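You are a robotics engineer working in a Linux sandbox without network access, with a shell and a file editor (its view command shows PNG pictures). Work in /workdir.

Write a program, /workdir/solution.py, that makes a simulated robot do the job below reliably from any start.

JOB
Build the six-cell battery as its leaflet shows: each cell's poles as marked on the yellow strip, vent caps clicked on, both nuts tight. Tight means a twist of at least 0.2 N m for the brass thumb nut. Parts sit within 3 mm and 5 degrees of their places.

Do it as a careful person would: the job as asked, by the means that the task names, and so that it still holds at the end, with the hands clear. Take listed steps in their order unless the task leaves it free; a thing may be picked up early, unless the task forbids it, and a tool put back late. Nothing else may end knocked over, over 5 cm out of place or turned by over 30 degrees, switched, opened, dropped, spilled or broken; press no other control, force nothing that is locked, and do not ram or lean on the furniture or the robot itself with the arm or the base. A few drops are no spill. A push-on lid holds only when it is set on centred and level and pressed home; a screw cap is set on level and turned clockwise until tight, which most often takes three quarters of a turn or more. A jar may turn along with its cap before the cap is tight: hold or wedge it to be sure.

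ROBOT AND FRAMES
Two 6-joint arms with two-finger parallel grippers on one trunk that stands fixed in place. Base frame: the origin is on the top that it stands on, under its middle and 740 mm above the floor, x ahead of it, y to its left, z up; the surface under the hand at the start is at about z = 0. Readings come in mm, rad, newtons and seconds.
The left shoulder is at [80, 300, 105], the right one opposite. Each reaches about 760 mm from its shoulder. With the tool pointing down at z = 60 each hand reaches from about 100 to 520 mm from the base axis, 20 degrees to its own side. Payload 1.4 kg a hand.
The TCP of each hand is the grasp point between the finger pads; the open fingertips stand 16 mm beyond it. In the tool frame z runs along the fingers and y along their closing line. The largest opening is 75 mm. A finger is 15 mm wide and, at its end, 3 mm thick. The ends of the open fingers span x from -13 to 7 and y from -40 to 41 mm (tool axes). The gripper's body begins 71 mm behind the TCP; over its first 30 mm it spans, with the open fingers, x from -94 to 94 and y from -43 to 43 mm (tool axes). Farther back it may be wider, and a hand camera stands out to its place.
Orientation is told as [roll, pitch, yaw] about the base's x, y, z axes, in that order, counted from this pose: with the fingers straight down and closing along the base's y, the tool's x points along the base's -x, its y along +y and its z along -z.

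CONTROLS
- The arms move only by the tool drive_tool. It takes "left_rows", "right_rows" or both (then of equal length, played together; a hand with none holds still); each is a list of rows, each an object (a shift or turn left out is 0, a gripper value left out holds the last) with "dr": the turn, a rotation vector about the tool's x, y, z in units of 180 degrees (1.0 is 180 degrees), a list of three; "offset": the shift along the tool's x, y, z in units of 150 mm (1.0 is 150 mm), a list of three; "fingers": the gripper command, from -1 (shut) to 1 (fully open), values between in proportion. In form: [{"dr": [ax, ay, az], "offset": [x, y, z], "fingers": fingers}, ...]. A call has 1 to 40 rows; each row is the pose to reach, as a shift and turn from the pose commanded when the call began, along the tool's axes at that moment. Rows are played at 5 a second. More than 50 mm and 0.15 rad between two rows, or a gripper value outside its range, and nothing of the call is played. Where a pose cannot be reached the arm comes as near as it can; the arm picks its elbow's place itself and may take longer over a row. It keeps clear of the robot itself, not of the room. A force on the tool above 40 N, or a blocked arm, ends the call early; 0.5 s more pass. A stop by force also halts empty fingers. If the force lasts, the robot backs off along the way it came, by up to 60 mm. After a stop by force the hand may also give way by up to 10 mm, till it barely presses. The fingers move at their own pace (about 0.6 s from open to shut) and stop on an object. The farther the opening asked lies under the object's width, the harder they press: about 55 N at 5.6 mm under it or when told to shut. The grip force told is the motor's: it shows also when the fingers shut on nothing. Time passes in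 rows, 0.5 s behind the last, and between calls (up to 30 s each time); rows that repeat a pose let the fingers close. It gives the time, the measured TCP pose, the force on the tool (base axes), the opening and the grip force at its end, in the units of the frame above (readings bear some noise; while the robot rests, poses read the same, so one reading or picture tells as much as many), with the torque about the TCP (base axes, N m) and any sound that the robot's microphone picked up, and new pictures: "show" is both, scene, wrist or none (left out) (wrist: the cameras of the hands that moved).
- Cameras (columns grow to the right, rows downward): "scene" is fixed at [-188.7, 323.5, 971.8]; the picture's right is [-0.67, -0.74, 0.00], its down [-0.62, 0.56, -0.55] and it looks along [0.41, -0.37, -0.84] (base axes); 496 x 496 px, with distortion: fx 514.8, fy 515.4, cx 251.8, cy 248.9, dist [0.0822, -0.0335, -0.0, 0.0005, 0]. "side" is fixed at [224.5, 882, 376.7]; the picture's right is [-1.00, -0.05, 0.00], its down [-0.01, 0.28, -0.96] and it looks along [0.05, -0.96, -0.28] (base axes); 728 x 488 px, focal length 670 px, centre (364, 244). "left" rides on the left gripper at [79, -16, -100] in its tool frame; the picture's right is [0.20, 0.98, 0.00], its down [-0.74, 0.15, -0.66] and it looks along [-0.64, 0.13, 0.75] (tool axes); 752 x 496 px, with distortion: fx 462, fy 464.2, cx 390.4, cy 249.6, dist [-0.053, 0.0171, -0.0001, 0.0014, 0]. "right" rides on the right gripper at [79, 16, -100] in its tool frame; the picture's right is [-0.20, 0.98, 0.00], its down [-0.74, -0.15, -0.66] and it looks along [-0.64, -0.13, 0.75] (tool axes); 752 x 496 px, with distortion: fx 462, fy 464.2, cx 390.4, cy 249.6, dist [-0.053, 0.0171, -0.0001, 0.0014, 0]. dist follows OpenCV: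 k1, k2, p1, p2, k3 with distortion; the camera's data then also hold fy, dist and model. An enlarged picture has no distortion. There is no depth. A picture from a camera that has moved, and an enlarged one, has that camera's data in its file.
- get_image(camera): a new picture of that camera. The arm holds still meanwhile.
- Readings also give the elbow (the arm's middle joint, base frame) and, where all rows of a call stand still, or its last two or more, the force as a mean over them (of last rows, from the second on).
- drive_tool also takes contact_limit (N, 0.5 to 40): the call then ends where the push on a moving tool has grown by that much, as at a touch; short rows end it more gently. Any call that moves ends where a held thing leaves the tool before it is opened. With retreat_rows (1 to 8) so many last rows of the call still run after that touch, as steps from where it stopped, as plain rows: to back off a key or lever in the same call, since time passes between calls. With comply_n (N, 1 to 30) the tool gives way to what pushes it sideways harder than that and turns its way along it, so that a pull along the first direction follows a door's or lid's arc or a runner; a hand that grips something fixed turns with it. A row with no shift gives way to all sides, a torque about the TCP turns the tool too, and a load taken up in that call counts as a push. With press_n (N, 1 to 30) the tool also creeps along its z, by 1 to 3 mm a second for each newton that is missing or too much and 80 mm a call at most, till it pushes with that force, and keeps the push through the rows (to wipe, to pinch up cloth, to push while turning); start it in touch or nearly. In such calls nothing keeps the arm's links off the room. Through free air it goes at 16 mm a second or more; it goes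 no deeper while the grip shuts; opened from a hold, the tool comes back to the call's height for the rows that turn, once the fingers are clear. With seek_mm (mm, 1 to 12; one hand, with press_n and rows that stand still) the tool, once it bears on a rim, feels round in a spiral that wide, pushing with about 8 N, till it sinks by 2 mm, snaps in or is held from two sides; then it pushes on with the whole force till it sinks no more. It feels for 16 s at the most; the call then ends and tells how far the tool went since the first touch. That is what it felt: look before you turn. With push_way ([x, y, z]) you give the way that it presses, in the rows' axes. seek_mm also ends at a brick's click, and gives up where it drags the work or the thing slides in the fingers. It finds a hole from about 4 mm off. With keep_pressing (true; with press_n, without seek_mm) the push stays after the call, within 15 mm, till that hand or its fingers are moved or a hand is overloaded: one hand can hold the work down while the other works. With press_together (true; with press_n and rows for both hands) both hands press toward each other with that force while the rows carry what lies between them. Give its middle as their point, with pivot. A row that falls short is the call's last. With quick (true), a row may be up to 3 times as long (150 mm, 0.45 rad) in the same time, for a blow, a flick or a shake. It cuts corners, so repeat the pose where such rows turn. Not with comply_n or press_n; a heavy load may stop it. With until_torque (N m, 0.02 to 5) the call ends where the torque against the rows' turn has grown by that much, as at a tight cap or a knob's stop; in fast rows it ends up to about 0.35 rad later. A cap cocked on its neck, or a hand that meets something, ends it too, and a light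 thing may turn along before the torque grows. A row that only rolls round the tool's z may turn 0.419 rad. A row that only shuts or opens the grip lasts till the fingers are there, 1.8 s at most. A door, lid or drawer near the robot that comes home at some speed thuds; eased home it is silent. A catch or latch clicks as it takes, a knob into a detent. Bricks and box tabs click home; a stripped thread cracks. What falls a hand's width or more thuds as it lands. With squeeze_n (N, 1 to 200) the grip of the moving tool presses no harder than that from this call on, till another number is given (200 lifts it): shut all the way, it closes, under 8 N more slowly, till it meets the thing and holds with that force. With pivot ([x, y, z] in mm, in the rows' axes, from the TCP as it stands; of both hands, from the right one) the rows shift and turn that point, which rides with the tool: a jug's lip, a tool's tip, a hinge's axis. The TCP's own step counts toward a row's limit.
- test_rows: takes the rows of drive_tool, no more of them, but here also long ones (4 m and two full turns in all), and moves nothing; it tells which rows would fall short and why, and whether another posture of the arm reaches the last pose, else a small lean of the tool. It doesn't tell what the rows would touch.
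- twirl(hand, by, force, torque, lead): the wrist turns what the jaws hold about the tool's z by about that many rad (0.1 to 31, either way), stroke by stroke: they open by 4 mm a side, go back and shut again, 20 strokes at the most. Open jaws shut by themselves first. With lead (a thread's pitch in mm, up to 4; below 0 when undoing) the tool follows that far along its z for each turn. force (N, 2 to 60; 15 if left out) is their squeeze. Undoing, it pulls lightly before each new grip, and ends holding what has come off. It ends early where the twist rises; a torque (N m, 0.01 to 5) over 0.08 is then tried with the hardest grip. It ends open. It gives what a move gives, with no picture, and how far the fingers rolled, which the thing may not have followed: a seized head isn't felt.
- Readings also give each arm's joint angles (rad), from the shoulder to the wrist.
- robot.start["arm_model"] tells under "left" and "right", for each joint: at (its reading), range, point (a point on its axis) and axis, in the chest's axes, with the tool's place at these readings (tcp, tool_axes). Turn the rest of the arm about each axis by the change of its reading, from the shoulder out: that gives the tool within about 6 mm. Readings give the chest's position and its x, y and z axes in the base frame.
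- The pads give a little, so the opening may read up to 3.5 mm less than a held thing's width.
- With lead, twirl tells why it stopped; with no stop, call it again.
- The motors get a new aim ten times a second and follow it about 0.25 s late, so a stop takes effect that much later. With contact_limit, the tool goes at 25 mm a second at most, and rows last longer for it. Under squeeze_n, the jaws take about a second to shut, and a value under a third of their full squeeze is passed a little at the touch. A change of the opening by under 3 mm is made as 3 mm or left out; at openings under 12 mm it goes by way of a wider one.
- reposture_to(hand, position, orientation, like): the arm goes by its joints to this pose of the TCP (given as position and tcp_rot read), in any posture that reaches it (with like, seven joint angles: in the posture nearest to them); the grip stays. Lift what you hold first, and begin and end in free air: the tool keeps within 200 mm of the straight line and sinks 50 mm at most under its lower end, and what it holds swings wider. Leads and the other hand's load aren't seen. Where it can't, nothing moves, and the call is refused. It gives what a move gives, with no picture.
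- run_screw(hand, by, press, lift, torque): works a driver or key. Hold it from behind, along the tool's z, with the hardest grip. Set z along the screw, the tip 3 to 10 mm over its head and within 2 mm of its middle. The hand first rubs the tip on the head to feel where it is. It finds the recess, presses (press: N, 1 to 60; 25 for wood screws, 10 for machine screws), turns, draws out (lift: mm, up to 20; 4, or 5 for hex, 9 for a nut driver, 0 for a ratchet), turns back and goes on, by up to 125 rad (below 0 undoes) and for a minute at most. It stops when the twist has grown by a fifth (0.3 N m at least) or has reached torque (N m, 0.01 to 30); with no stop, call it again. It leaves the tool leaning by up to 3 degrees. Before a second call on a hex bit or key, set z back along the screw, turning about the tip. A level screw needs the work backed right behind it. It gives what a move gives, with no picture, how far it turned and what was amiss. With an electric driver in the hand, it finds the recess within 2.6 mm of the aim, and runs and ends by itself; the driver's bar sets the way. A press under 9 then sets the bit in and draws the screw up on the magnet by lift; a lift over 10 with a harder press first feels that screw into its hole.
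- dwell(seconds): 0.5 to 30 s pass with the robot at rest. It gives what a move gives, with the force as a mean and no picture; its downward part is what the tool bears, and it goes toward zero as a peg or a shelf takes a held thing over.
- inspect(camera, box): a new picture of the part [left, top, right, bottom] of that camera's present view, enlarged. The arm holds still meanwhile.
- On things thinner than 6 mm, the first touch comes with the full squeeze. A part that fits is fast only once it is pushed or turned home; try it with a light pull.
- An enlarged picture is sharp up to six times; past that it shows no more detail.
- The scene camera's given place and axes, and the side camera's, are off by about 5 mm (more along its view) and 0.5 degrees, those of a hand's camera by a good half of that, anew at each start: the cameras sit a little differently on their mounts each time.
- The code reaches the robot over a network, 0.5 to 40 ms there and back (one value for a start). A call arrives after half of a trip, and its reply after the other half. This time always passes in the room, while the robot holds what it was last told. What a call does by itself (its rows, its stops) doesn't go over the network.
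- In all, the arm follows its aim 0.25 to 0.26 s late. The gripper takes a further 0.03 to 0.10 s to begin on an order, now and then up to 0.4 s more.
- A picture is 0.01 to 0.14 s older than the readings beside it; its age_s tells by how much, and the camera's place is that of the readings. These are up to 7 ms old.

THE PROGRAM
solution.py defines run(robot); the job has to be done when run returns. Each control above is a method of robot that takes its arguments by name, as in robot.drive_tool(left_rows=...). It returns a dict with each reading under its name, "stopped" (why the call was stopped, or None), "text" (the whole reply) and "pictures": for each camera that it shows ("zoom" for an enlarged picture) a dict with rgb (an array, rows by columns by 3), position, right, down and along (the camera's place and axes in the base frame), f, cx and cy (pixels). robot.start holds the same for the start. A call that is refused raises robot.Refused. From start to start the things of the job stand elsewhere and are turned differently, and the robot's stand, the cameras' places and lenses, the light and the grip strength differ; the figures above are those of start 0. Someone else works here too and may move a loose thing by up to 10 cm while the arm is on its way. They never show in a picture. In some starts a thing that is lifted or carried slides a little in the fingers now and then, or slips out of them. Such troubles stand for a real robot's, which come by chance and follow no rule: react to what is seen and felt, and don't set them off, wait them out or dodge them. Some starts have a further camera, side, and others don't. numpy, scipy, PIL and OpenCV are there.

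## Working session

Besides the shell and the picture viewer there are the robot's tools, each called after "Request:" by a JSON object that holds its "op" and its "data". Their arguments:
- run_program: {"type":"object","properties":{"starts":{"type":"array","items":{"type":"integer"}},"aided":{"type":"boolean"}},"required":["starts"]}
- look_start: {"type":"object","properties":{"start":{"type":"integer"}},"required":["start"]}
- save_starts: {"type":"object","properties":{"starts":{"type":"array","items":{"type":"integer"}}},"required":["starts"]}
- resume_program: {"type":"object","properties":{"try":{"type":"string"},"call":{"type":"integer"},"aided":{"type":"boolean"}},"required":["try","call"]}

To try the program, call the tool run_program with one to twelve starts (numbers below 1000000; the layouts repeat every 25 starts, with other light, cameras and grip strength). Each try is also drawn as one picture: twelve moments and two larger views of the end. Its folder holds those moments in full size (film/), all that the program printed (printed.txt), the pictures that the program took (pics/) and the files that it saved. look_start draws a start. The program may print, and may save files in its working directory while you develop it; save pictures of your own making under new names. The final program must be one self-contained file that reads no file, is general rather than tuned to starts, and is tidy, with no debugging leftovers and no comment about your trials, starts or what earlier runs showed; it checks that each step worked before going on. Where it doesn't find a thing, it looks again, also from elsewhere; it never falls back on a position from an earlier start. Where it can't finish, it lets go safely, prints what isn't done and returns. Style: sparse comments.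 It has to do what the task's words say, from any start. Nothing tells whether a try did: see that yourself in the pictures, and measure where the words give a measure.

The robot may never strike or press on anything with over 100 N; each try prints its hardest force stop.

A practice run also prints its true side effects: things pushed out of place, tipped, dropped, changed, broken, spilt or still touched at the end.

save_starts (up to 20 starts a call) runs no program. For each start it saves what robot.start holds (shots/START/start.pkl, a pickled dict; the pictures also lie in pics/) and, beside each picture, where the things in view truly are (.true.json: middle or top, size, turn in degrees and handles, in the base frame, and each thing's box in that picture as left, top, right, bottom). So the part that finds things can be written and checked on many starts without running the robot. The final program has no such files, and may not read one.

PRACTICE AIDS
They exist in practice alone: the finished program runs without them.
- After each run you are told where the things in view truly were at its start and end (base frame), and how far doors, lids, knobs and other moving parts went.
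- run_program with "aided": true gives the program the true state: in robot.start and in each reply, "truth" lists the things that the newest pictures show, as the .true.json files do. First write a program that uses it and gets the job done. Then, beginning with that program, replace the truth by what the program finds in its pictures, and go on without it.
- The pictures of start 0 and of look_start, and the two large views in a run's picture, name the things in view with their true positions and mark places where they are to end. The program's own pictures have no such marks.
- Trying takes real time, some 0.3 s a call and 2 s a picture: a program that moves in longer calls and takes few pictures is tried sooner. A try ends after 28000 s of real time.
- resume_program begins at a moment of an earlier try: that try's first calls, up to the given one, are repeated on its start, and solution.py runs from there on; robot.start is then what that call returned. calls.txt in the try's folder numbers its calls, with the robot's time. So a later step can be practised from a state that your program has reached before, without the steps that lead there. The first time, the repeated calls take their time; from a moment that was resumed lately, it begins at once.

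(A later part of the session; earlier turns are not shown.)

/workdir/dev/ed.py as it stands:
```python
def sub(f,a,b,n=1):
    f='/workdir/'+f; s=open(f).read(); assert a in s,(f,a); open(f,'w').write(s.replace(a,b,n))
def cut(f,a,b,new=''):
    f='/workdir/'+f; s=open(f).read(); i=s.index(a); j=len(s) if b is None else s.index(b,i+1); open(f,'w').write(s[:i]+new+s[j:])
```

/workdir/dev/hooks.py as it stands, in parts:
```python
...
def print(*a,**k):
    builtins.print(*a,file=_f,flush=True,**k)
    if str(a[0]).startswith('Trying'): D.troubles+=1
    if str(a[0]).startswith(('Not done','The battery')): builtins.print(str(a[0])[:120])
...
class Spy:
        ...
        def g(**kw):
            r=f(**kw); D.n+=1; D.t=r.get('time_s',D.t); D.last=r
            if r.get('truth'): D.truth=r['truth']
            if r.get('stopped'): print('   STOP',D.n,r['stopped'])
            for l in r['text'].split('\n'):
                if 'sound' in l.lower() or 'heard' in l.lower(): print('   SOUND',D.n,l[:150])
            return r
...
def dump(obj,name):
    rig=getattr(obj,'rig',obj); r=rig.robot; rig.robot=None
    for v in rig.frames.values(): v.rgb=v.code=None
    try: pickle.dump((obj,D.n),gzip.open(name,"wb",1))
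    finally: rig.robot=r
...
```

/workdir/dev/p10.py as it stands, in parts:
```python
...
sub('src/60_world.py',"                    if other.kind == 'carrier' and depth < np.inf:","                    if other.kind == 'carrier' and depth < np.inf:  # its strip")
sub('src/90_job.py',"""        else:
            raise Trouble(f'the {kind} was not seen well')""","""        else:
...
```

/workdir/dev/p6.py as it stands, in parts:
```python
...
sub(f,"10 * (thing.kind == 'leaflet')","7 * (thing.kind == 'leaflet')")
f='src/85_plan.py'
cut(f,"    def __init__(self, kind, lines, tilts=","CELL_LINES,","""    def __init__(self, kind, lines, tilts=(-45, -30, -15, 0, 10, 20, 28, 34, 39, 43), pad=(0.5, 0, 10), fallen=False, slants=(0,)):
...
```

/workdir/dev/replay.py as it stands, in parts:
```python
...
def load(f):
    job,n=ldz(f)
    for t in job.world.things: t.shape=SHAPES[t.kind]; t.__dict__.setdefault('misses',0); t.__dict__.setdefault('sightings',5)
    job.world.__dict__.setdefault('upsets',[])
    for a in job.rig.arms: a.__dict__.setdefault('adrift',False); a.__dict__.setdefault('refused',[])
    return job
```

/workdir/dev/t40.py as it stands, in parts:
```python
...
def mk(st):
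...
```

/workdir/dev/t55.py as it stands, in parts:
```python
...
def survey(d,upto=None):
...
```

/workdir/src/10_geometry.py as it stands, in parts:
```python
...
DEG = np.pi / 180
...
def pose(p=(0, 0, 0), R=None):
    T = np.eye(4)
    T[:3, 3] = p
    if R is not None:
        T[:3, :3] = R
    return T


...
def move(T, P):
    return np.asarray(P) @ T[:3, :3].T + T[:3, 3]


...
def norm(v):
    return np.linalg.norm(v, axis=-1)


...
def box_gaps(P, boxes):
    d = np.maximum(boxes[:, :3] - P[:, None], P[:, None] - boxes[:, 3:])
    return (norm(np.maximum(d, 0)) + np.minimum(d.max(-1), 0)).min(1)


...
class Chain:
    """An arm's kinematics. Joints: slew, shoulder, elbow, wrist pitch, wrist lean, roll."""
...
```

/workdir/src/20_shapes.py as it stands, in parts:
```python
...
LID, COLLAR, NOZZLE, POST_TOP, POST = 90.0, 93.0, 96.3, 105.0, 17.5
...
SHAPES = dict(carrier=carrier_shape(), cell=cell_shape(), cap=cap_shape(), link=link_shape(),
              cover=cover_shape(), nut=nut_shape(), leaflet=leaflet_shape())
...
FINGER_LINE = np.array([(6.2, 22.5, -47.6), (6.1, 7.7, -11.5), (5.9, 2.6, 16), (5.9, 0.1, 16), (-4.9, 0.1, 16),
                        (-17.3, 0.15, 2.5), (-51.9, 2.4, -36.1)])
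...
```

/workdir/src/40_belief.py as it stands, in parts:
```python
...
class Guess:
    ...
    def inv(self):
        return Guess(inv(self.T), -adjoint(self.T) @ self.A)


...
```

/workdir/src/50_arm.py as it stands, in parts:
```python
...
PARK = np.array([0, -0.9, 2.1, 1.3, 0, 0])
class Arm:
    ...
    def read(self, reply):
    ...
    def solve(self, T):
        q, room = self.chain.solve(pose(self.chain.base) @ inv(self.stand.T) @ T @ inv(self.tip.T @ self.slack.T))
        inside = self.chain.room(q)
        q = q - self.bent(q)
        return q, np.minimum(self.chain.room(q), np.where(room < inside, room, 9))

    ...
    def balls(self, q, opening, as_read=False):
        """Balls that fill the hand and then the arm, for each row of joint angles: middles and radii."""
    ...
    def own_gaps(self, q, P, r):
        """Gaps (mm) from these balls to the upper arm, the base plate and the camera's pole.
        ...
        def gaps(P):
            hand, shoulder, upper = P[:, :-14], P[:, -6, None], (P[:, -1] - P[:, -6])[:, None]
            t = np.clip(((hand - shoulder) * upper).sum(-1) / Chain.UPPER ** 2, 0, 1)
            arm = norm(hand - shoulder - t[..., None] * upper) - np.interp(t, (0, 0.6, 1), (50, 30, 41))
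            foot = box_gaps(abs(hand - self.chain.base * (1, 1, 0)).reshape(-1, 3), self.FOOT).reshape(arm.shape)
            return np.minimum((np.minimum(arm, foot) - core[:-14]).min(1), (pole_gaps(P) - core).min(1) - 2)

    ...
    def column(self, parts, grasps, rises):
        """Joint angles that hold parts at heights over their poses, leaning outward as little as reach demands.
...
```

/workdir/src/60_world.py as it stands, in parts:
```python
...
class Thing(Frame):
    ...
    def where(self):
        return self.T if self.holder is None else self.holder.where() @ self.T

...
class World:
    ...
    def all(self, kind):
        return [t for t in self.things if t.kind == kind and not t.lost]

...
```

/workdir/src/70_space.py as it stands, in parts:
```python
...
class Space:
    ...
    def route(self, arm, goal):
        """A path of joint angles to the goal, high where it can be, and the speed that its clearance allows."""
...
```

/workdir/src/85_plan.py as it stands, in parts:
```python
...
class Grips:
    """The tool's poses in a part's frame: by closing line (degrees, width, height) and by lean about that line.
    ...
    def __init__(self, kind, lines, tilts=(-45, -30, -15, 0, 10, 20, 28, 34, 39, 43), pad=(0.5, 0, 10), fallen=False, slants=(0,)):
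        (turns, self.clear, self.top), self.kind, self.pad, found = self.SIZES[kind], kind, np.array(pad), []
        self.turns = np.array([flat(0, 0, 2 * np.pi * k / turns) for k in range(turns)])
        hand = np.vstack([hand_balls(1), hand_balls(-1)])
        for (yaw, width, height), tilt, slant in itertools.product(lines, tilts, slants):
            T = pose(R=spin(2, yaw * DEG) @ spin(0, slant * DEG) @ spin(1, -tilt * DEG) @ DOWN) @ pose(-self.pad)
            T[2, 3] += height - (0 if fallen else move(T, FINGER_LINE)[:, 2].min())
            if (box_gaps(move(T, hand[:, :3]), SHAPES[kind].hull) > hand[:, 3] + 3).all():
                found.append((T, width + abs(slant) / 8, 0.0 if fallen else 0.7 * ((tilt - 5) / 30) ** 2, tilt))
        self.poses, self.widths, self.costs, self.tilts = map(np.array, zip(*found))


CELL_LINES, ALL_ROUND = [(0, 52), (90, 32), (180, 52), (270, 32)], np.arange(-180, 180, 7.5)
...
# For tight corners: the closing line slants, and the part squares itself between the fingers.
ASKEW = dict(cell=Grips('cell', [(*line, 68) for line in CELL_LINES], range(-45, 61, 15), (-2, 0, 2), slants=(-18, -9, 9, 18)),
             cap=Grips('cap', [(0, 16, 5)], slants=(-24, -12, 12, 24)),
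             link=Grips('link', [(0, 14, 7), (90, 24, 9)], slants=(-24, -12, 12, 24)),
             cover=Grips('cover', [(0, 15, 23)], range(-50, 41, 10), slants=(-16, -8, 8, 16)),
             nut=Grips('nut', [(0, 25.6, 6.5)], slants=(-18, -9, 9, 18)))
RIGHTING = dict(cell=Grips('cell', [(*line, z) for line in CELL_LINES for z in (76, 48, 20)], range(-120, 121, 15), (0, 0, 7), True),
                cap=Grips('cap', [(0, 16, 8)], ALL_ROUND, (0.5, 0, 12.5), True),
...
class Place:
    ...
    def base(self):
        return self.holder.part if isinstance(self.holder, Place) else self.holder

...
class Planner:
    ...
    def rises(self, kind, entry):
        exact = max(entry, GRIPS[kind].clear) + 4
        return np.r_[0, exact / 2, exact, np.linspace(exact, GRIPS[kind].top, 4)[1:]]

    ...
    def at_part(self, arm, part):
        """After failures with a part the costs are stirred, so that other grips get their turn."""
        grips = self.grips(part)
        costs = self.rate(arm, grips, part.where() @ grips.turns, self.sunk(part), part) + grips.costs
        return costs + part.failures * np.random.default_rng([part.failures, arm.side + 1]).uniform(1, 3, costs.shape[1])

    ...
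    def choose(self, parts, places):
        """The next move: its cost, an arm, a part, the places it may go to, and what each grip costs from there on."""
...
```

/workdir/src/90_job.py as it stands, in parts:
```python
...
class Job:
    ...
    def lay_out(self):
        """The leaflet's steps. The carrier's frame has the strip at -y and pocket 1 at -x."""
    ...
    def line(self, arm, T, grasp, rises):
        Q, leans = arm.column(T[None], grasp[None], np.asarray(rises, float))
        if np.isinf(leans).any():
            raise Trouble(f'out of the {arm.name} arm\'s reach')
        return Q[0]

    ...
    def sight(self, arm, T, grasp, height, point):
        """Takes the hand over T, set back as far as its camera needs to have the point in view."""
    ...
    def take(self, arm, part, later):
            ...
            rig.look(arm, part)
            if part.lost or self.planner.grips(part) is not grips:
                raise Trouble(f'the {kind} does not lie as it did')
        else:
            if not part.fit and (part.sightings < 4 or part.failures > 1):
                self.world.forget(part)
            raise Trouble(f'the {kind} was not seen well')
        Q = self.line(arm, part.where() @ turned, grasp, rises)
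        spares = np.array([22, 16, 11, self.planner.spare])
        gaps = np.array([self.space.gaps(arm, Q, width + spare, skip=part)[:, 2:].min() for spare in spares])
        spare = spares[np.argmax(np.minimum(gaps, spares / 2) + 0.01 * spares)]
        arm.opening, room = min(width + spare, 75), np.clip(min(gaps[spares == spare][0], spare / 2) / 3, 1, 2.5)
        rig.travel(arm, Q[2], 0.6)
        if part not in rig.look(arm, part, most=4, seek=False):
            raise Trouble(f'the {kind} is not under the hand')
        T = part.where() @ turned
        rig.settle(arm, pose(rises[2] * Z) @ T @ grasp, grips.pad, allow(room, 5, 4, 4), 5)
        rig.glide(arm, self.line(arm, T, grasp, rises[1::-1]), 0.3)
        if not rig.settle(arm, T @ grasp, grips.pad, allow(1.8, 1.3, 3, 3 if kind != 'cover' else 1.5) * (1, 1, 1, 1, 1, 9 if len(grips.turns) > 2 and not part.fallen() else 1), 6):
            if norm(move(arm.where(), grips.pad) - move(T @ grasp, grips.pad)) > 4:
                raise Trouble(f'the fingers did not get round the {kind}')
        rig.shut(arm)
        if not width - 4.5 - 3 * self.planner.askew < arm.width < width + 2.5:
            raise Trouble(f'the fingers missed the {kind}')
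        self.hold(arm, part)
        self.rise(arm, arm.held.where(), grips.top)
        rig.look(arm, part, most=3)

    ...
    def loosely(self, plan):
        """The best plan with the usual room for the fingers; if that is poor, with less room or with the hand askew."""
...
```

```bash
cd /workdir/dev; cat > p15.py <<'E'
from ed import *
sub('src/85_plan.py',"            T[2, 3] += height - (0 if fallen else move(T, FINGER_LINE)[:, 2].min())\n",
"""            tips = (FINGER_LINE + (width / 2 + 3) * Y) * np.array([[(1, 1, 1)], [(1, -1, 1)]])
            T[2, 3] += height - (0 if fallen else move(T, tips)[..., 2].min())
""")
cut('src/85_plan.py',"ASKEW = dict(","RIGHTING = dict(","""ASKEW = dict(cell=Grips('cell', [(*line, 62) for line in CELL_LINES], range(-45, 61, 15), (-2, 0, 2), slants=(-18, -9, 9, 18)),
             cap=Grips('cap', [(0, 16, 2.5)], slants=(-24, -12, 12, 24)),
             link=Grips('link', [(0, 14, 4), (90, 24, 6)], slants=(-24, -12, 12, 24)),
             cover=Grips('cover', [(0, 15, 20)], range(-50, 41, 10), slants=(-16, -8, 8, 16)),
             nut=Grips('nut', [(0, 25.6, 2.5)], slants=(-18, -9, 9, 18)))
""")
sub('src/90_job.py',"spares = np.array([22, 16, 11, self.planner.spare])","spares = np.array([22, 16, 11, self.planner.spare][3 * (grips is ASKEW[kind]):])")
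E
python3 p15.py; cat t40.py t43.py t51.py
```

```text
from lib import *
import json,collections
class R0:
    def __init__(s,st): s.start=ld(f'/workdir/shots/{st}/start.pkl')
    def get_image(s,camera): return s.start
def mk(st):
    job=Job(R0(st)); rig=job.rig; W=job.world
    v=rig.picture(); 
    W.find(v,rig.scene.guess,['leaflet'])
    tr={}
    for f in glob.glob(f'/workdir/shots/{st}/pics/*.true.json'):
        for t in json.load(open(f))['things']: tr[(t['name'],*t['centre'])]=t
    for kind,T in truth(tr.values()):
        t=Thing(job.belief,kind,T,spread(1,1)); t.fit=True; W.things.append(t)
    W.floor.take(v,rig.scene.T,W.unhidden(v,rig.scene.T))
    for t in W.things:
        if t.kind!='leaflet':
            a=W.floor.near(t,15+0.6*min(t.shape.hi[2],110)); W.floor.votes[a]=np.maximum(W.floor.votes[a],1)
    W.floor.survey()
    for a in rig.arms: a.q=PARK.copy(); a.aimed=PARK.copy()
    return job
if __name__=='__main__':
  for st in sys.argv[1:]:
    job=mk(st); W=job.world; rig=job.rig; P=job.planner
    print('==',st,'missing',{k:COUNT[k]-len(W.all(k)) for k in W.missing()},'floor',W.floor.lo,W.floor.hi,'carrier',[(t.T[:2,3],round(yaw_of(t.T)/DEG)) for t in W.all('carrier')],flush=True)
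    if not W.all('carrier'): continue
    W.strip=9; W.marks[0]=9*(-1)**np.arange(6)
    job.lay_out()
    for places in job.steps:
        for _ in range(14):
            op=[p for p in places if not p.part]
            if not op: break
            if not W.loose(op[0].kind):
                k=op[0]; t=Thing(job.belief,k.kind,np.eye(4),spread(1,1)); W.things.append(t); t.holder=k.base(); t.T=inv(t.holder.where())@k.where(); k.part=t; continue
            t=time.time(); cost,arm,part,targets,later=job.loosely(lambda:P.choose(W.loose(op[0].kind),op)); t=time.time()-t
            if np.isinf(cost):
                print('  INF',op[0].name,[p.T[:2,3] for p in W.loose(op[0].kind)]); 
                k=op[0]; t=W.loose(k.kind)[0]; t.holder=k.base(); t.T=inv(t.holder.where())@k.where(); k.part=t; continue
            grips=P.grips(part); c=P.at_part(arm,part)+later; s,g=np.unravel_index(c.argmin(),c.shape); G=grips.poses[g]; T0=part.where()@grips.turns[s]; note=''
            try:
                arm.opening=min(grips.widths[g]+22,75); rises=P.rises(part.kind,0)
                Q=job.line(arm,T0,G,rises); arm.q=PARK.copy(); m=job.space.route(arm,Q[2])[1]
                arm.q=Q[-1]; arm.opening=0; arm.width=arm.gripped=grips.widths[g]; part.holder=arm; part.T=inv(G); arm.held=part
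                costs={pl:P.at_place(arm,pl,part)[:,0] for pl in targets}; pl=min(costs,key=lambda p:costs[p].min())
                if np.isinf(costs[pl].min()):
                    note+=' SETDOWN'; pl=job.loosely(lambda:P.relay(arm,part,0,P.ends(op)))[1]; costs={pl:P.at_place(arm,pl,part)[:,0]}
                T=pl.where()@GRIPS[part.kind].turns[costs[pl].argmin()]
                Q=job.line(arm,T,G,P.rises(part.kind,pl.entry)); m2=job.space.route(arm,Q[-1])[1]
                if min(m,m2)<0.5: note+=' margins %.0f %.0f'%(18*m,18*m2)
            except Exception as e:
                note+=' FAIL '+repr(e); pl=op[0]; T=pl.where()
            arm.held=None; arm.q=PARK.copy()
            if cost>9 or note or P.spare<8: print('  %.1fs cost %.1f'%(t,cost),arm.name,part.kind,T0[:2,3].round(),'->',pl.name,pl.where()[:2,3].round(),'w',grips.widths[g],'tilt',grips.tilts[g],'spare',P.spare,'askew'*P.askew,note,flush=True)
            part.holder=pl.base(); part.T=T if pl.holder is None else inv(part.holder.where())@T
            if pl.holder is None: part.moves+=1
            else: pl.part=part
    for pl in job.steps[-1]:
        try: a,poses=P.stroke(pl.part,pl.where()@pose(-THREAD_START*Z)); print('  stroke',a.name,5*len(poses),end='')
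        except Trouble as e: print('  STROKE',e,end='')
    print(flush=True)
from replay import *
job=load(sys.argv[1]); P=job.planner; W=job.world
kind=sys.argv[2]; p=np.array(sys.argv[3:5],float); part=min(W.all(kind),key=lambda t:norm(t.where()[:2,3]-p))
print([(t.kind,t.where()[:3,3],round(yaw_of(t.where())/DEG)) for t in W.things if norm(t.where()[:2,3]-p)<300],W.floor.lo,W.floor.hi)
names=['own','table','walls','clutter','other','pole']
for askew in (False,True):
  P.askew=askew
  for arm in job.rig.arms:
    grips=P.grips(part); rises=P.rises(kind,0); out=[]
    for s,S in enumerate(grips.turns):
        for g,G in enumerate(grips.poses):
            T=part.where()@S; q,room=arm.solve(T@G)
            if room<0: continue
            Q,le=arm.column(T[None],G[None],rises); gp=job.space.gaps(arm,Q[0],grips.widths[g]+4,None,part); k=gp.min(0).argmin()
            out.append((gp.min(),arm.name,askew,s,grips.tilts[g],round(float(room),2),q,(le[0]/DEG).round(),gp.min(1).round(1),names[k] if k<6 else k))
    for o in sorted(out,key=lambda o:-o[0])[:4]: print(*o)
from t40 import *
# near-base parts under stand offsets
for st,p in ((12,(-10,-291)),(13,(134,-303)),(14,(130,-338))):
  for off in ((0,0),(15,0),(-15,0),(0,15),(0,-15)):
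    job=mk(st); W=job.world; rig=job.rig; P=job.planner; arm=rig.arms[1]
    W.strip=9; W.marks[0]=9*(-1)**np.arange(6); job.lay_out()
    part=min(W.all('cap'),key=lambda t:norm(t.where()[:2,3]-p))
    for pl,c in zip(job.steps[0]+job.steps[1],W.all('cell')): c.holder=pl.base(); c.T=pl.T; pl.part=c
    arm.stand.T=pose((*off,0))@arm.stand.T
    t=time.time(); cost,a,_,targets,later=job.loosely(lambda:P.choose([part],job.steps[2])); t=time.time()-t
    if np.isinf(cost): print(st,off,'INF %.1f'%t); continue
    grips=P.grips(part); c=P.at_part(a,part)+later; s,g=np.unravel_index(c.argmin(),c.shape); G=grips.poses[g]; T=part.where()@grips.turns[s]
    a.opening=38; rises=P.rises('cap',0); Q=job.line(a,T,G,rises); own=a.own_gaps(Q,*a.balls(Q,30))
    notes=[]
    def travel(arm,q,*k,**kw):
        try: notes.append(round(18*job.space.route(arm,q)[1]))
        except Trouble: notes.append('X')
        arm.q=q
    rig.travel=travel
    job.sight(a,T,G,rises[2]+45,move(T,part.shape.key)); eye=a.where()@a.mount.T; Pp=move(inv(eye),move(T,part.shape.key)); notes.append((Pp[:2]/Pp[2]).round(2))
    travel(a,Q[2]); a.q=Q[-1]; a.held=part; part.holder=a; part.T=inv(G); a.width=16; a.opening=0; travel(a,PARK)
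    print(st,off,'%.1fs cost %.1f'%(t,cost),a.name,P.spare,P.askew,grips.tilts[g],targets[0].name,own.round(),notes,flush=True)
```

```bash
cd /workdir/dev; python3 - <<'E'
s=open('t40.py').read()
s=s.replace("""if __name__=='__main__':
  for st in sys.argv[1:]:
    job=mk(st); W=job.world;""","""def plan(job,st):
    W=job.world;""").replace("if not W.all('carrier'): continue","if not W.all('carrier'): return").replace("    W.strip=9; W.marks[0]=9*(-1)**np.arange(6)\n","    if not W.strip: W.strip=9; W.marks[0]=9*(-1)**np.arange(6)\n    rig.view_from_above=lambda *a,**k:None\n")
s+="""if __name__=='__main__':
  for st in sys.argv[1:]: plan(mk(st),st)
"""
open('t40.py','w').write(s)
E
cat > t59.py <<'E'
import t55,t40
from t55 import *
for d in sys.argv[1:]:
    job=survey(d)
    for a in job.rig.arms: a.q=PARK.copy(); a.aimed=PARK.copy(); a.width=a.opening=40.
    job.rig.robot=None
    for v in job.rig.frames.values(): v.rgb=v.code=None
    for t in job.world.things: t.fit=True
    pickle.dump((job,0),gzip.open('/tmp/sv%s.pkl'%d[-3:],'wb',1))
    t40.plan(job,d)
E
export OMP_NUM_THREADS=1; (timeout 550 python3 t59.py ../runs/036_start13[78] > /tmp/a.txt 2>&1 &  timeout 550 python3 t59.py ../runs/036_start117 ../runs/036_start139 > /tmp/b.txt 2>&1; wait); cat /tmp/a.txt /tmp/b.txt
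```

```text
036_start137 23 15s things 21 n 15 mean [1.2 1. ] rms 1.8 sd 0.9 surprise 114 [0.5 2.5] [array([12.,  3., -4.]), array([-7., -0., -0.])] [  4.  -1.  -1. -29. -28. -49.]
Traceback (most recent call last):
  File "/workdir/dev/t59.py", line 9, in <module>
    pickle.dump((job,0),gzip.open('/tmp/sv%s.pkl'%d[-3:],'wb',1))
    ~~~~~~~~~~~^^^^^^^^^^^^^^^^^^^^^^^^^^^^^^^^^^^^^^^^^^^^^^^^^^
AttributeError: Can't get local object 'survey.<locals>.<lambda>'
036_start117 31 22s things 20 n 14 mean [ 0.5 -1. ] rms 1.5 sd 1.1 surprise 163 [0.4 1.8] [array([10.,  1.,  0.]), array([-13.,  -3.,  -0.])] [  1.  -1.  -4. -48.   5. -61.]
Traceback (most recent call last):
  File "/workdir/dev/t59.py", line 9, in <module>
    pickle.dump((job,0),gzip.open('/tmp/sv%s.pkl'%d[-3:],'wb',1))
    ~~~~~~~~~~~^^^^^^^^^^^^^^^^^^^^^^^^^^^^^^^^^^^^^^^^^^^^^^^^^^
AttributeError: Can't get local object 'survey.<locals>.<lambda>'
```

```bash
cd /workdir/dev; sed -i 's/    job.rig.robot=None/    job.rig.robot=None; del job.rig.glide, job.rig.picture/' t59.py
export OMP_NUM_THREADS=1; (timeout 550 python3 t59.py ../runs/036_start13[78] > /tmp/a.txt 2>&1 &  timeout 550 python3 t59.py ../runs/036_start117 ../runs/036_start139 > /tmp/b.txt 2>&1; wait); cat /tmp/a.txt /tmp/b.txt
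```

```text
036_start137 23 16s things 21 n 15 mean [1.2 1. ] rms 1.8 sd 0.9 surprise 114 [0.5 2.5] [array([12.,  3., -4.]), array([-7., -0., -0.])] [  4.  -1.  -1. -29. -28. -49.]
== ../runs/036_start137 missing {'link': 1} floor [-999. -524.] [704. 754.] carrier [(array([285.26, -32.3 ]), 88)]
  INF vent cap 6 [array([  -9.72, -291.64])]
  10.4s cost 9.3 right link [216. -78.] -> a free spot [180. 100.] w 24.0 tilt 39 spare 8.0  
  stroke left 170  stroke right 170
036_start138 27 15s things 22 n 16 mean [ 1.1 -2.7] rms 3.2 sd 1.5 surprise 139 [0.5 2.1] [array([ 1., -0.,  0.]), array([ 4., -6., -2.])] [ -5.  12.   8.   8.  46. -48.]
== ../runs/036_start138 missing {} floor [-999. -644.] [774. 894.] carrier [(array([ 309.42, -145.9 ]), 88)]
  2.2s cost 4.7 right cap [ 135. -305.] -> vent cap 1 [313. -41.] w 17.5 tilt -30 spare 6.0 askew 
  0.6s cost 5.2 right cap [ 635. -447.] -> vent cap 6 [ 306. -251.] w 19.0 tilt 39 spare 6.0 askew 
  stroke left 155  stroke right 170
036_start117 31 19s things 20 n 14 mean [ 0.5 -1. ] rms 1.5 sd 1.1 surprise 163 [0.4 1.8] [array([10.,  1.,  0.]), array([-13.,  -3.,  -0.])] [  1.  -1.  -4. -48.   5. -61.]
== ../runs/036_start117 missing {'cell': 2} floor [-999. -644.] [744. 584.] carrier [(array([250.14, -32.82]), 3)]
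  8.8s cost 9.6 right cap [ 130. -238.] -> vent cap 6 [145. -39.] w 16.0 tilt -15 spare 8.0  
  5.6s cost 11.2 right cap [  53. -444.] -> a free spot [190. 110.] w 16.0 tilt -15 spare 8.0  
  stroke left 135  stroke left 155
036_start139 31 19s things 22 n 16 mean [ 1.3 -1.4] rms 2.1 sd 1.0 surprise 230 [0.5 2.8] [array([12., -2., -1.]), array([18., -4., -2.])] [  1.   9.   6.  74.  -8. -69.]
== ../runs/036_start139 missing {} floor [-999. -544.] [744. 644.] carrier [(array([346.71, -61.45]), 78)]
  1.4s cost 7.4 right cap [ 130. -340.] -> vent cap 1 [369.  41.] w 19.0 tilt -30 spare 6.0 askew 
  stroke left 160  stroke right 170
```

```bash
cd /workdir/dev; export OMP_NUM_THREADS=1; python3 t43.py /tmp/sv137.pkl cap -10 -291; ls ../shots/12/pics; cat ../shots/12/pics/*scene.true.json | head -c 1500
```

```text
[('link', array([ 279.09, -305.36,    0.  ]), 35), ('cap', array([ 161.06, -144.55,   -0.  ]), -1), ('cap', array([ 205.08, -188.13,    0.  ]), -3), ('cap', array([ 227.39, -226.81,   -0.  ]), -3), ('cap', array([  -9.72, -291.64,   -0.  ]), 0), ('link', array([ 123.05, -100.44,    0.  ]), 100), ('link', array([  64.54, -141.26,   -0.  ]), 85)] [-999. -524.] [704. 754.]
-58.6148011082022 left False 10 43 0.4 [-1.8   0.98  0.88  0.64  0.48  0.65] [0. 0. 0. 0. 0. 0.] [-54.  -51.8 -48.5 -52.1 -58.6 -50.5] other
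-58.812242068224165 left False 8 43 0.69 [-1.64  0.87  1.09  0.42 -0.31 -0.3 ] [0. 0. 0. 0. 0. 0.] [-54.4 -58.8 -58.5 -58.5 -56.6 -49.3] other
-59.357540754595504 left False 9 43 0.82 [-1.73  0.83  1.17  0.33  0.1   0.16] [0. 0. 0. 0. 0. 0.] [-54.8 -59.4 -59.  -49.4 -54.5 -47.9] other
-64.0079887979183 left False 9 39 0.58 [-1.72  0.9   1.01  0.5   0.09  0.16] [0. 0. 0. 0. 0. 0.] [-57.7 -64.  -63.7 -56.9 -58.5 -50.6] other
-9.852197524100829 right False 5 -45 0.28 [ 2.72  0.34  2.36  1.25  0.1  -0.03] [0. 0. 0. 0. 0. 7.] [-9.9 -9.4 -8.7 -6.8 -4.2  2.6] own
-10.287892253967918 right False 4 -45 0.32 [ 2.34  0.29  2.43  1.22  0.21 -0.13] [0. 0. 0. 0. 0. 2.] [ -5.5  -5.5  -5.5  -7.1 -10.3   1.3] own
-18.277307591516575 right False 4 -30 0.37 [ 2.38 -0.02  2.53  1.17  0.17 -0.2 ] [0. 0. 0. 0. 0. 0.] [ -6.8  -8.9 -12.7 -18.3 -18.2  -1.8] own
-23.34143383158306 right False 5 -30 0.28 [ 2.74  0.03  2.48  1.18  0.09 -0.06] [0. 0. 0. 0. 0. 0.] [-23.3 -21.5 -19.4 -15.5  -7.6   3.9] own
-34.390828660653376 left True 5 -15 0.27 [-1.82  0.9   1.06  0.65  0.14 -1.79] [0. 0. 0. 0. 0. 0.] [-34.4 -34.  -33.9 -31.9 -33.3 -31.4] other
-44.550184517172916 left True 11 43 0.75 [-1.81  0.85  1.15  0.46  0.61  1.31] [0. 0. 0. 0. 0. 0.] [-30.8 -32.  -38.  -44.6 -43.6 -37.1] other
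-44.81732720470079 left True 5 -30 0.33 [-1.9   0.92  1.12  0.53  0.44 -1.73] [0. 0. 0. 0. 0. 0.] [-43.2 -44.  -44.5 -44.8 -44.5 -44.1] own
-44.85575805812341 left True 11 39 0.74 [-1.79  0.85  1.13  0.5   0.53  1.3 ] [0. 0. 0. 0. 0. 0.] [-38.6 -38.7 -38.3 -44.9 -44.  -42.1] other
-8.30511645700225 right True 5 -45 0.21 [ 2.81  0.36  2.34  1.27  0.02 -0.24] [ 0.  0.  0.  0.  0. 10.] [-8.2 -3.2 -3.2 -3.3 -8.3 -1.4] own
-9.803003566180706 right True 5 -30 0.14 [ 2.88  0.07  2.45  1.2  -0.01 -0.29] [0. 0. 0. 0. 0. 0.] [-4.8 -4.9 -4.9 -7.2 -9.8  0.7] own
-11.611269915229384 right True 6 -30 0.2 [2.82 0.14 2.42 1.24 0.21 0.54] [0. 0. 0. 0. 0. 4.] [-11.6 -10.4  -9.   -6.1  -4.9   6. ] own
-12.511086517235277 right True 4 -45 0.29 [ 2.43  0.32  2.4   1.25  0.13 -0.34] [0. 0. 0. 0. 0. 7.] [ -8.2  -5.8  -5.9  -9.1 -12.5  -2.7] own
000_left.json
000_left.png
000_left.true.json
000_right.json
000_right.png
000_right.true.json
000_scene.json
000_scene.png
000_scene.true.json
000_side.json
000_side.png
000_side.true.json
{"time_s": 0.0, "things": [{"name": "blue cell carrier", "centre": [284.0, -33.0, 72.0], "size": [312.0, 80.0, 143.0], "yaw": -92.0, "tilt": 0, "foot_top_z": [0.0, 143.0], "box": [224, 189, 284, 296]}, {"name": "wet cell", "centre": [196.0, 225.0, 53.0], "size": [32.0, 52.0, 105.0], "yaw": 67.0, "tilt": 0, "foot_top_z": [0.0, 105.0], "box": [216, 325, 231, 352]}, {"name": "wet cell", "centre": [231.0, 322.0, 53.0], "size": [32.0, 52.0, 105.0], "yaw": 85.0, "tilt": 0, "foot_top_z": [0.0, 105.0], "box": [181, 337, 208, 377]}, {"name": "wet cell", "centre": [182.0, 1.0, 53.0], "size": [32.0, 52.0, 105.0], "yaw": -10.0, "tilt": 0, "foot_top_z": [0.0, 105.0], "box": [263, 251, 285, 290]}, {"name": "wet cell", "centre": [355.0, 392.0, 53.0], "size": [32.0, 52.0, 105.0], "yaw":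 165.0, "tilt": 0, "foot_top_z": [0.0, 105.0], "box": [118, 339, 149, 380]}, {"name": "wet cell", "centre": [442.0, 200.0, 53.0], "size": [32.0, 52.0, 105.0], "yaw": 2.0, "tilt": 0, "foot_top_z": [0.0, 105.0], "box": [136, 268, 161, 308]}, {"name": "wet cell", "centre": [267.0, 252.0, 53.0], "size": [32.0, 52.0, 105.0], "yaw": -179.0, "tilt": 0, "foot_top_z": [0.0, 105.0], "box": [185, 309, 208, 344]}, {"name": "cell link", "centre": [279.0, -306.0, 12.0], "size": [58.0, 14.0, 23.0], "yaw": -145.0, "tilt": 0, "foot_top_z": [0.0, 23.0], "box": [279, 191, 299, 201]}, {"name": "cell link", "centre": [214.0, -79.0, 12.0], "size": [58.0, 14.0, 23.0], "yaw": -86.0, "tilt": 0, "foot_top_z": [0.0, 23.0], "box": [272, 
```

View /workdir/runs/036_start137/pics/000_scene.png

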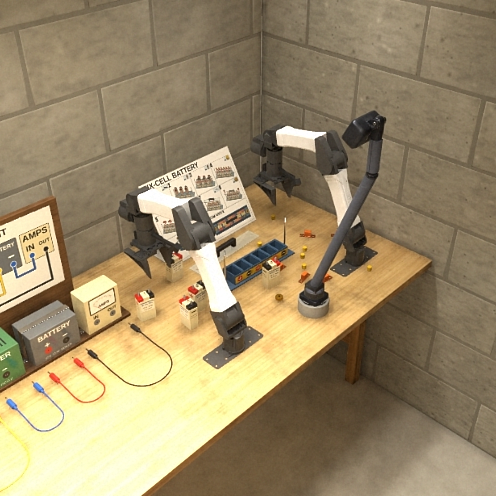

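```bash
cd /workdir/dev; cat > t60.py <<'E'
from replay import *
job=load('/tmp/sv137.pkl'); P=job.planner; W=job.world; arm=job.rig.arms[1]
part=min(W.all('cap'),key=lambda t:norm(t.where()[:2,3]-(-10,-291)))
G=Grips('cap',[(y,16,h) for y in np.arange(0,30,5) for h in (2.5,)],range(-70,0,5),slants=(-32,-24,-16,-8,0,8,16,24,32))
Ts=part.where()@G.turns; tools=Ts[:,None]@G.poses; q,room=arm.solve(tools); s,g=np.nonzero(room>0.04); print(len(s))
out=[]
Q,le=arm.column(Ts[s],G.poses[g],np.array([0,8,17.])); 
for k in range(0,len(s),300):
    gp=job.space.gaps(arm,Q[k:k+300].reshape(-1,6),22,None,part).reshape(len(Q[k:k+300]),3,-1)
    out+=[(gp[i].min(),k+i,gp[i].min(1),gp[i].min(0).argmin()) for i in range(len(gp))]
def detail(q):
    r=[]
    for rd in (False,True):
        Pb,rr=arm.balls(q,35 if rd else 22,rd); core=rr*np.where((rr>12.5)&(np.arange(len(rr))<len(rr)-14),0.6,1)
        hand,shoulder,upper=Pb[:,:-14],Pb[:,-6,None],(Pb[:,-1]-Pb[:,-6])[:,None]
        t=np.clip(((hand-shoulder)*upper).sum(-1)/Chain.UPPER**2,0,1)
        a=(norm(hand-shoulder-t[...,None]*upper)-np.interp(t,(0,.6,1),(50,30,41))-core[:-14])[0]
        f=box_gaps(abs(hand-arm.chain.base*(1,1,0)).reshape(-1,3),arm.FOOT)-core[:-14]
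        r+=['arm %.1f'%a.min(),hand[0,a.argmin()].round(),'foot %.1f'%f.min(),hand[0,f.argmin()].round(),rr[f.argmin()].round(1)]
    return r
for o in sorted(out,key=lambda o:-o[0])[:12]:
    i=o[1]; print(o[2].round(1),o[3],'tilt',G.tilts[g[i]],'slant',round(np.degrees(np.arcsin(G.poses[g[i]][2,1]))),Q[i,0],*detail(Q[i,0]))
E
export OMP_NUM_THREADS=1; python3 t60.py
```

```text
7109
[1.9 2.6 2.5] 0 tilt -30 slant 32 [2.75 0.21 2.4  1.27 0.26 0.68] arm 6.0 [   5. -230.  146.] foot 22.5 [  -4. -303.   20.] 1.5 arm 7.9 [  15. -227.  147.] foot 12.0 [   6. -312.   29.] 1.5
[4.3 4.3 1.6] 0 tilt -30 slant 32 [2.81 0.22 2.39 1.28 0.25 0.7 ] arm 10.1 [  -0. -229.  146.] foot 21.5 [  -3. -303.   20.] 1.5 arm 12.1 [   9. -226.  147.] foot 10.3 [   8. -311.   29.] 1.5
[2.6 2.6 0.6] 0 tilt -30 slant 32 [2.87 0.22 2.39 1.28 0.23 0.72] arm 14.1 [  -6. -228.  146.] foot 20.5 [  -2. -302.   20.] 1.5 arm 14.5 [ -26. -298.   72.] foot 8.6 [  10. -310.   29.] 1.5
[ 1.1  1.  -0.4] 0 tilt -30 slant 32 [2.93 0.23 2.38 1.29 0.21 0.74] arm 18.0 [ -12. -228.  146.] foot 19.7 [  -1. -301.   20.] 1.5 arm 13.7 [ -25. -301.   72.] foot 7.1 [  11. -309.   29.] 1.5
[-0.7  1.1  1. ] 1 tilt -35 slant 32 [2.98 0.3  2.35 1.3  0.19 0.72] arm 20.6 [ -24. -231.  147.] foot 19.6 [  -1. -301.   20.] 1.5 arm 17.0 [ -22. -303.   63.] foot 7.1 [  11. -309.   30.] 1.5
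[-0.7  2.6  2.6] 1 tilt -35 slant 32 [2.92 0.3  2.36 1.3  0.21 0.7 ] arm 17.1 [ -18. -230.  147.] foot 20.4 [  -2. -302.   20.] 1.5 arm 17.9 [ -22. -301.   63.] foot 8.7 [  10. -310.   30.] 1.5
[-0.7  4.3  3.8] 1 tilt -35 slant 32 [2.86 0.29 2.36 1.3  0.23 0.68] arm 13.5 [ -13. -230.  147.] foot 21.3 [  -3. -302.   20.] 1.5 arm 15.4 [  -3. -226.  148.] foot 10.3 [   8. -311.   30.] 1.5
[-0.7  6.   4.8] 1 tilt -35 slant 32 [2.79 0.29 2.36 1.29 0.24 0.66] arm 9.7 [  -8. -230.  147.] foot 22.3 [  -4. -303.   20.] 1.5 arm 11.6 [   2. -226.  148.] foot 12.0 [   6. -312.   30.] 1.5
[-0.7  2.   2.8] 1 tilt -35 slant 32 [2.73 0.28 2.37 1.29 0.26 0.64] arm 5.9 [  -2. -230.  147.] foot 21.5 [  -3. -282.    7.] 1.5 arm 7.6 [   8. -227.  149.] foot 11.5 [   7. -281.    9.] 1.5
[ 3.   2.2 -1.2] 0 tilt -25 slant 32 [2.76 0.14 2.42 1.26 0.27 0.73] arm 7.0 [  12. -229.  144.] foot 21.6 [  -3. -303.   19.] 1.5 arm 9.0 [  22. -226.  145.] foot 10.4 [   8. -312.   28.] 1.5
[-1.4 -0.4 -0.4] 0 tilt -25 slant 32 [2.7  0.14 2.43 1.26 0.28 0.7 ] arm 2.6 [  17. -231.  144.] foot 22.7 [  -4. -303.   19.] 1.5 arm 4.6 [  28. -228.  145.] foot 12.2 [   6. -313.   29.] 1.5
[ 2.7  1.6 -2.1] 0 tilt -25 slant 32 [2.82 0.15 2.42 1.27 0.25 0.75] arm 11.4 [   6. -227.  144.] foot 20.7 [  -2. -302.   19.] 1.5 arm 10.7 [ -22. -297.   74.] foot 8.7 [  10. -311.   28.] 1.5
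```

```bash
cd /workdir; grep -n -A32 "choose.*cap at \[ *6[0-9][0-9]" runs/036_start138/log.txt | cut -c1-220 | head -90
```

```text
317:  choose 393-393 1.6s cost 4.8 right cap at [ 644. -440.] -> ['vent cap 1', 'vent cap 6']
318-  route 393-393 0.9s margin 13
319-   look 395 W cap=74 cap=73 nut!18 nut!21 nut!17
320-  route 395-395 0.5s margin 13
321-   look 397 W cap=71
322-   settle 397 1 [-1.9  3.  -4.   0.2  0.5  0.2] -> [ 1.1  1.3  2.2 -0.3 -0.2  0.1] True
323-   settle 399 6 [-0.6 -0.7 -5.  -0.2  0.3 -0.3] -> [-1.  -0.5 -4.7 -0.4  0.8  1.9] False
324-Trying again: the fingers did not get round the cap
325-RECOVER 405 663.0 [('right', array([ 638., -443.,   24.]), 41.2)]
326-   look 407 W cap=78
327-ADVANCE 407 t=665 cpu=151 done 10 things 24
328-  choose 407-407 1.0s none
329-  choose 407-407 1.0s none
330-  choose 407-407 1.3s cost 6.2 right cap at [ 142. -299.] -> ['vent cap 1', 'vent cap 6']
331-  route 407-407 2.6s margin 10
332-   look 409 W lin=79 cap=85 cap=49
333-   look 411 W cap=92
334-   settle 411 1 [ 2.  -0.1  3.6  0.  -0.2 -0. ] -> [-1.3 -0.5  0.6  0.1 -0.  -0.4] True
335-   settle 413 6 [ 4.5 -0.7 -4.3 -0.2 -1.4  0.1] -> [ 3.8 -0.7 -4.4 -0.8 -2.2 -0.1] False
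336-Trying again: the fingers did not get round the cap
337-RECOVER 419 689.9 [('right', array([ 145., -300.,   25.]), 38.4)]
338-   look 421 W cel!80 lin=77 cap=85 lin=81
339-ADVANCE 421 t=692 cpu=159 done 10 things 24
340-  choose 421-421 1.0s none
341-  choose 421-421 1.0s none
342:  choose 421-421 1.6s cost 6.2 right cap at [ 643. -440.] -> ['vent cap 1', 'vent cap 6']
343-  route 421-421 1.3s margin 13
344-   look 423 W cap=79 cap=61 nut!21 nut!26
345-  route 423-423 0.3s margin 13
346-   look 425 W cap=75
347-   settle 425 1 [-1.2  1.1 -6.   0.4  1.3 -0. ] -> [-0.9  1.1 -3.   0.2  1.   0.2] True
348-   settle 427 6 [-0.1 -1.7 -5.5 -0.2  0.1 -0.2] -> [-0.8 -0.8 -5.2 -0.2  0.6  2.8] False
349-Trying again: the fingers did not get round the cap
350-RECOVER 433 715.8 [('right', array([ 637., -443.,   24.]), 41.2)]
351-   look 435 W cap=85 nut!23
352-ADVANCE 435 t=718 cpu=165 done 10 things 24
353-  choose 435-435 0.7s none
354-  choose 435-435 0.8s none
355:  choose 435-435 1.1s cost 8.1 right cap at [ 643. -441.] -> ['vent cap 1', 'vent cap 6']
356-  route 435-435 0.3s margin 13
357-   look 437 W cap=82 cap=64
358-  route 437-437 0.3s margin 13
359-   look 439 W cap=62
360-   settle 439 4 [-1.  -1.2 -4.2  0.5  0.5 -0.8] -> [-0.3 -0.   6.1  0.4 -0.3  0.1] True
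361-   settle 444 3 [-1.5  1.5 -2.   0.   0.8 -0. ] -> [-1.1  0.1 -1.3  0.   0.8 -0.4] True
362-  hold 448-448 0.0s w 14.8 q [-0.31  1.05  0.74  0.81  0.31  0.22]
363-   look 450 W cap=71 nut!20
364-  take 435-450 1.8s w 14.8 in hand [ 6.53 -0.29 19.5 ] [-0.56 -0.01 -0.83]
365-   look 452 W car=75 cov=86 cel=75 cel=81 cel=85 cel=82 cap=65
366-   look 454 W car=49 cov=76 cel=56 cap=48
367-   settle 454 4 [ 1.9 -4.5 -3.6 -0.  -0.8 -0.1] -> [-0.2 -0.3 -0.5  0.2 -0.7  4.7] True
368-   look 459 W car=50 cov=84 cel=66 cap!39
369-   settle 459 0 [-0.3  0.3 -0.4  0.  -0.7  4.8] -> [-0.3  0.3 -0.4  0.  -0.7  4.8] True
370-   SOUND 463 heard: snap
371-  insert 454-464 0.4s vent cap 1 True off [ 2.07 -0.53  1.28  0.  ] rel [ 1.41  1.51 -0.54] F [-1.  -1.2  0.2] q [ 0.91  0.03  1.86  0.72 -0.3  -0.37]
372-   look 468 W car=81 cov=85 cel=68 cap=59
373-  check 467-469 0.2s vent cap 1 off [0.1 0.5 0.4 0. ] rel [-0.1   0.01  0.5 ]
374-ADVANCE 469 t=765 cpu=171 done 11 things 24
375-  choose 469-469 0.4s none
376-  choose 469-469 0.4s none
377-  choose 469-469 1.1s cost 9.0 right cap at [ 142. -300.] -> ['vent cap 6']
378-  route 469-469 0.9s margin 13
379-   look 471 W lin=91 cap=91 nut!12
380-   look 473 W cap=88
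381-   settle 473 0 [ 1.6 -0.8  2.3  0.4  0.5 -0.1] -> [ 1.6 -0.8  2.3  0.4  0.5 -0.1] True
382-   settle 474 6 [ 3.1 -0.5 -4.  -0.3 -0.9 -0.1] -> [ 2.3 -0.4 -4.4 -0.6 -1.9 -0.1] False
383-Trying again: the fingers did not get round the cap
384-RECOVER 480 783.9 [('right', array([ 146., -300.,   25.]), 39.5)]
385-   look 482 W cel!80 lin=79 lin=87 cap=87
386-ADVANCE 482 t=786 cpu=176 done 11 things 24
387-  choose 482-482 0.3s none
```

```bash
cd /workdir/dev; cat > p16.py <<'E'
from ed import *
cut('src/85_plan.py',"            tips = (FINGER_LINE","        self.poses, self.widths","""            over = max(min(SHAPES[kind].hi[2], LID) - height - (width + 9) * abs(T[2, 1]), 0)
            width = (width + over * abs(T[2, 1])) / np.cos(slant * DEG)
            fingers = (FINGER_LINE + (width / 2 + 3) * Y) * np.array([[(1, 1, 1)], [(1, -1, 1)]])
            T[2, 3] += height - (0 if fallen else move(T, fingers)[..., 2].min())
            if (box_gaps(move(T, hand[:, :3]), SHAPES[kind].hull) > hand[:, 3] + 3).all():
                found.append((T, width, 0.0 if fallen else 0.7 * ((tilt - 5) / 30) ** 2 + (slant / 20) ** 4, tilt))
""")
cut('src/85_plan.py',"ASKEW = dict(","RIGHTING = dict(","""ASKEW = dict(cell=Grips('cell', [(*line, 62) for line in CELL_LINES], range(-45, 61, 15), (-2, 0, 10), slants=(-18, -9, 9, 18)),
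             cap=Grips('cap', [(yaw, 16, 2.3) for yaw in (0, 15)], pad=(0.5, 0, 14), slants=(-30, -22, -12, 12, 22, 30)),
             link=Grips('link', [(0, 14, 4), (90, 24, 6)], slants=(-24, -12, 12, 24)),
             cover=Grips('cover', [(0, 15, 20)], range(-50, 41, 10), slants=(-16, -8, 8, 16)),
             nut=Grips('nut', [(0, 25.6, 2.5)], pad=(0.5, 0, 14), slants=(-18, -9, 9, 18)))
""")
sub('src/90_job.py',"width - 4.5 - 3 * self.planner.askew","width - 4.5 - 6 * (grips is ASKEW[kind])")
E
python3 p16.py; cat > t61.py <<'E'
from replay import *
for n,p in ((137,(-10,-291)),(138,(134,-303)),(138,(635,-447)),(139,(130,-338))):
  for off in ((0,0),(-5,0),(5,0)):
    job=load('/tmp/sv%d.pkl'%n); W=job.world; rig=job.rig; P=job.planner; arm=rig.arms[1]; rig.view_from_above=lambda *a,**k:None
    job.lay_out()
    part=min(W.all('cap'),key=lambda t:norm(t.where()[:2,3]-p))
    for pl,c in zip(job.steps[0]+job.steps[1],W.all('cell')): c.holder=pl.base(); c.T=pl.T; pl.part=c
    arm.stand.T=pose((*off,0))@arm.stand.T
    t=time.time(); cost,a,_,targets,later=job.loosely(lambda:P.choose([part],job.steps[2])); t=time.time()-t
    if np.isinf(cost): print(n,off,'INF %.1f'%t); continue
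    grips=P.grips(part); c=P.at_part(a,part)+later; s,g=np.unravel_index(c.argmin(),c.shape); G=grips.poses[g]; T=part.where()@grips.turns[s]
    a.opening=38; rises=P.rises('cap',0); Q=job.line(a,T,G,rises); own=a.own_gaps(Q,*a.balls(Q,30))
    notes=[]
    def travel(arm,q,*k,**kw):
        try: notes.append(round(18*job.space.route(arm,q)[1]))
        except Trouble: notes.append('X')
        arm.q=q
    rig.travel=travel
    job.sight(a,T,G,rises[2]+45,move(T,part.shape.key)); eye=a.where()@a.mount.T; Pp=move(inv(eye),move(T,part.shape.key)); notes.append((Pp[:2]/Pp[2]).round(2))
    travel(a,Q[2]); a.q=Q[-1]; a.held=part; part.holder=a; part.T=inv(G); a.width=16; a.opening=0; travel(a,PARK)
    print(n,off,'%.1fs cost %.1f'%(t,cost),a.name,P.spare,P.askew,'tilt',grips.tilts[g],'slant %.0f'%np.degrees(np.arcsin(G[2,1])),'w %.1f'%grips.widths[g],targets[0].name,own.round(),notes,flush=True)
E
export OMP_NUM_THREADS=1; python3 t61.py
```

```text
137 (0, 0) INF 16.7
137 (-5, 0) INF 14.7
137 (5, 0) 7.5s cost 16.8 right 6.0 True tilt -30 slant 30 w 19.0 vent cap 1 [ 2.  3.  4.  2.  0. 10.] [13, array([-0.12, -0.3 ]), 18, 10]
138 (0, 0) 7.7s cost 4.9 right 6.0 True tilt -30 slant -12 w 18.1 vent cap 1 [10. 11. 12. 10.  8. 20.] [18, array([ 0.  , -0.26]), 18, 18]
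138 (-5, 0) 8.4s cost 4.5 right 6.0 True tilt -30 slant -12 w 18.1 vent cap 1 [13. 14. 16. 14. 12. 24.] [18, array([ 0.  , -0.26]), 18, 18]
138 (5, 0) 8.6s cost 5.6 right 6.0 True tilt -30 slant -12 w 18.1 vent cap 1 [ 6.  7.  7.  6.  4. 15.] [13, array([ 0.  , -0.26]), 18, 13]
138 (0, 0) 5.4s cost 5.4 right 6.0 True tilt 43 slant 12 w 18.1 vent cap 1 [225. 224. 223. 220. 217. 204.] [18, array([-0.11, -0.26]), 18, 18]
138 (-5, 0) 5.8s cost 5.5 right 6.0 True tilt 43 slant 12 w 18.1 vent cap 1 [224. 223. 221. 219. 211. 196.] [18, array([-0.11, -0.26]), 18, 18]
138 (5, 0) 5.8s cost 5.4 right 6.0 True tilt 43 slant 12 w 18.1 vent cap 1 [226. 225. 223. 221. 219. 210.] [18, array([-0.11, -0.26]), 18, 18]
139 (0, 0) 6.8s cost 8.4 right 6.0 True tilt -30 slant 22 w 18.9 vent cap 1 [ 7.  8.  9.  3.  1. 12.] [18, array([-0.05, -0.26]), 18, 18]
139 (-5, 0) 6.9s cost 7.3 right 6.0 True tilt -30 slant -22 w 18.9 vent cap 1 [ 6.  6.  6.  6.  8. 20.] [18, array([ 0.09, -0.3 ]), 18, 18]
139 (5, 0) 9.4s cost 17.7 right 6.0 True tilt -30 slant -30 w 19.0 vent cap 1 [ 1.  1.  1.  1.  5. 18.] [18, array([ 0.17, -0.33]), 18, 18]
```

```bash
cd /workdir/dev; export OMP_NUM_THREADS=1; python3 t43.py /tmp/sv137.pkl cap -10 -291 | tail -4
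```

```text
-3.9693469628905405 right True 6 -30 0.26 [2.76 0.2  2.39 1.27 0.25 0.65] [ 0.  0.  0.  0.  0. 10.] [ 0.6  1.4  2.5 -2.2 -4.   5.7] own
-8.08928284255584 right True 5 -30 0.14 [ 2.88  0.08  2.44  1.21 -0.01 -0.29] [0. 0. 0. 0. 0. 0.] [-2.7 -2.8 -2.8 -5.4 -8.1  2.6] own
-8.17430455242605 right True 5 -45 0.21 [ 2.81  0.37  2.33  1.28  0.02 -0.24] [ 0.  0.  0.  0.  0. 12.] [-8.2 -0.4 -0.5 -0.5 -6.3  0.6] table
-8.835070463295388 right True 4 -45 0.27 [ 2.62  0.35  2.35  1.27  0.07 -0.29] [ 0.  0.  0.  0.  0. 10.] [-8.2 -2.7 -2.8 -3.  -8.8 -1.4] own
```

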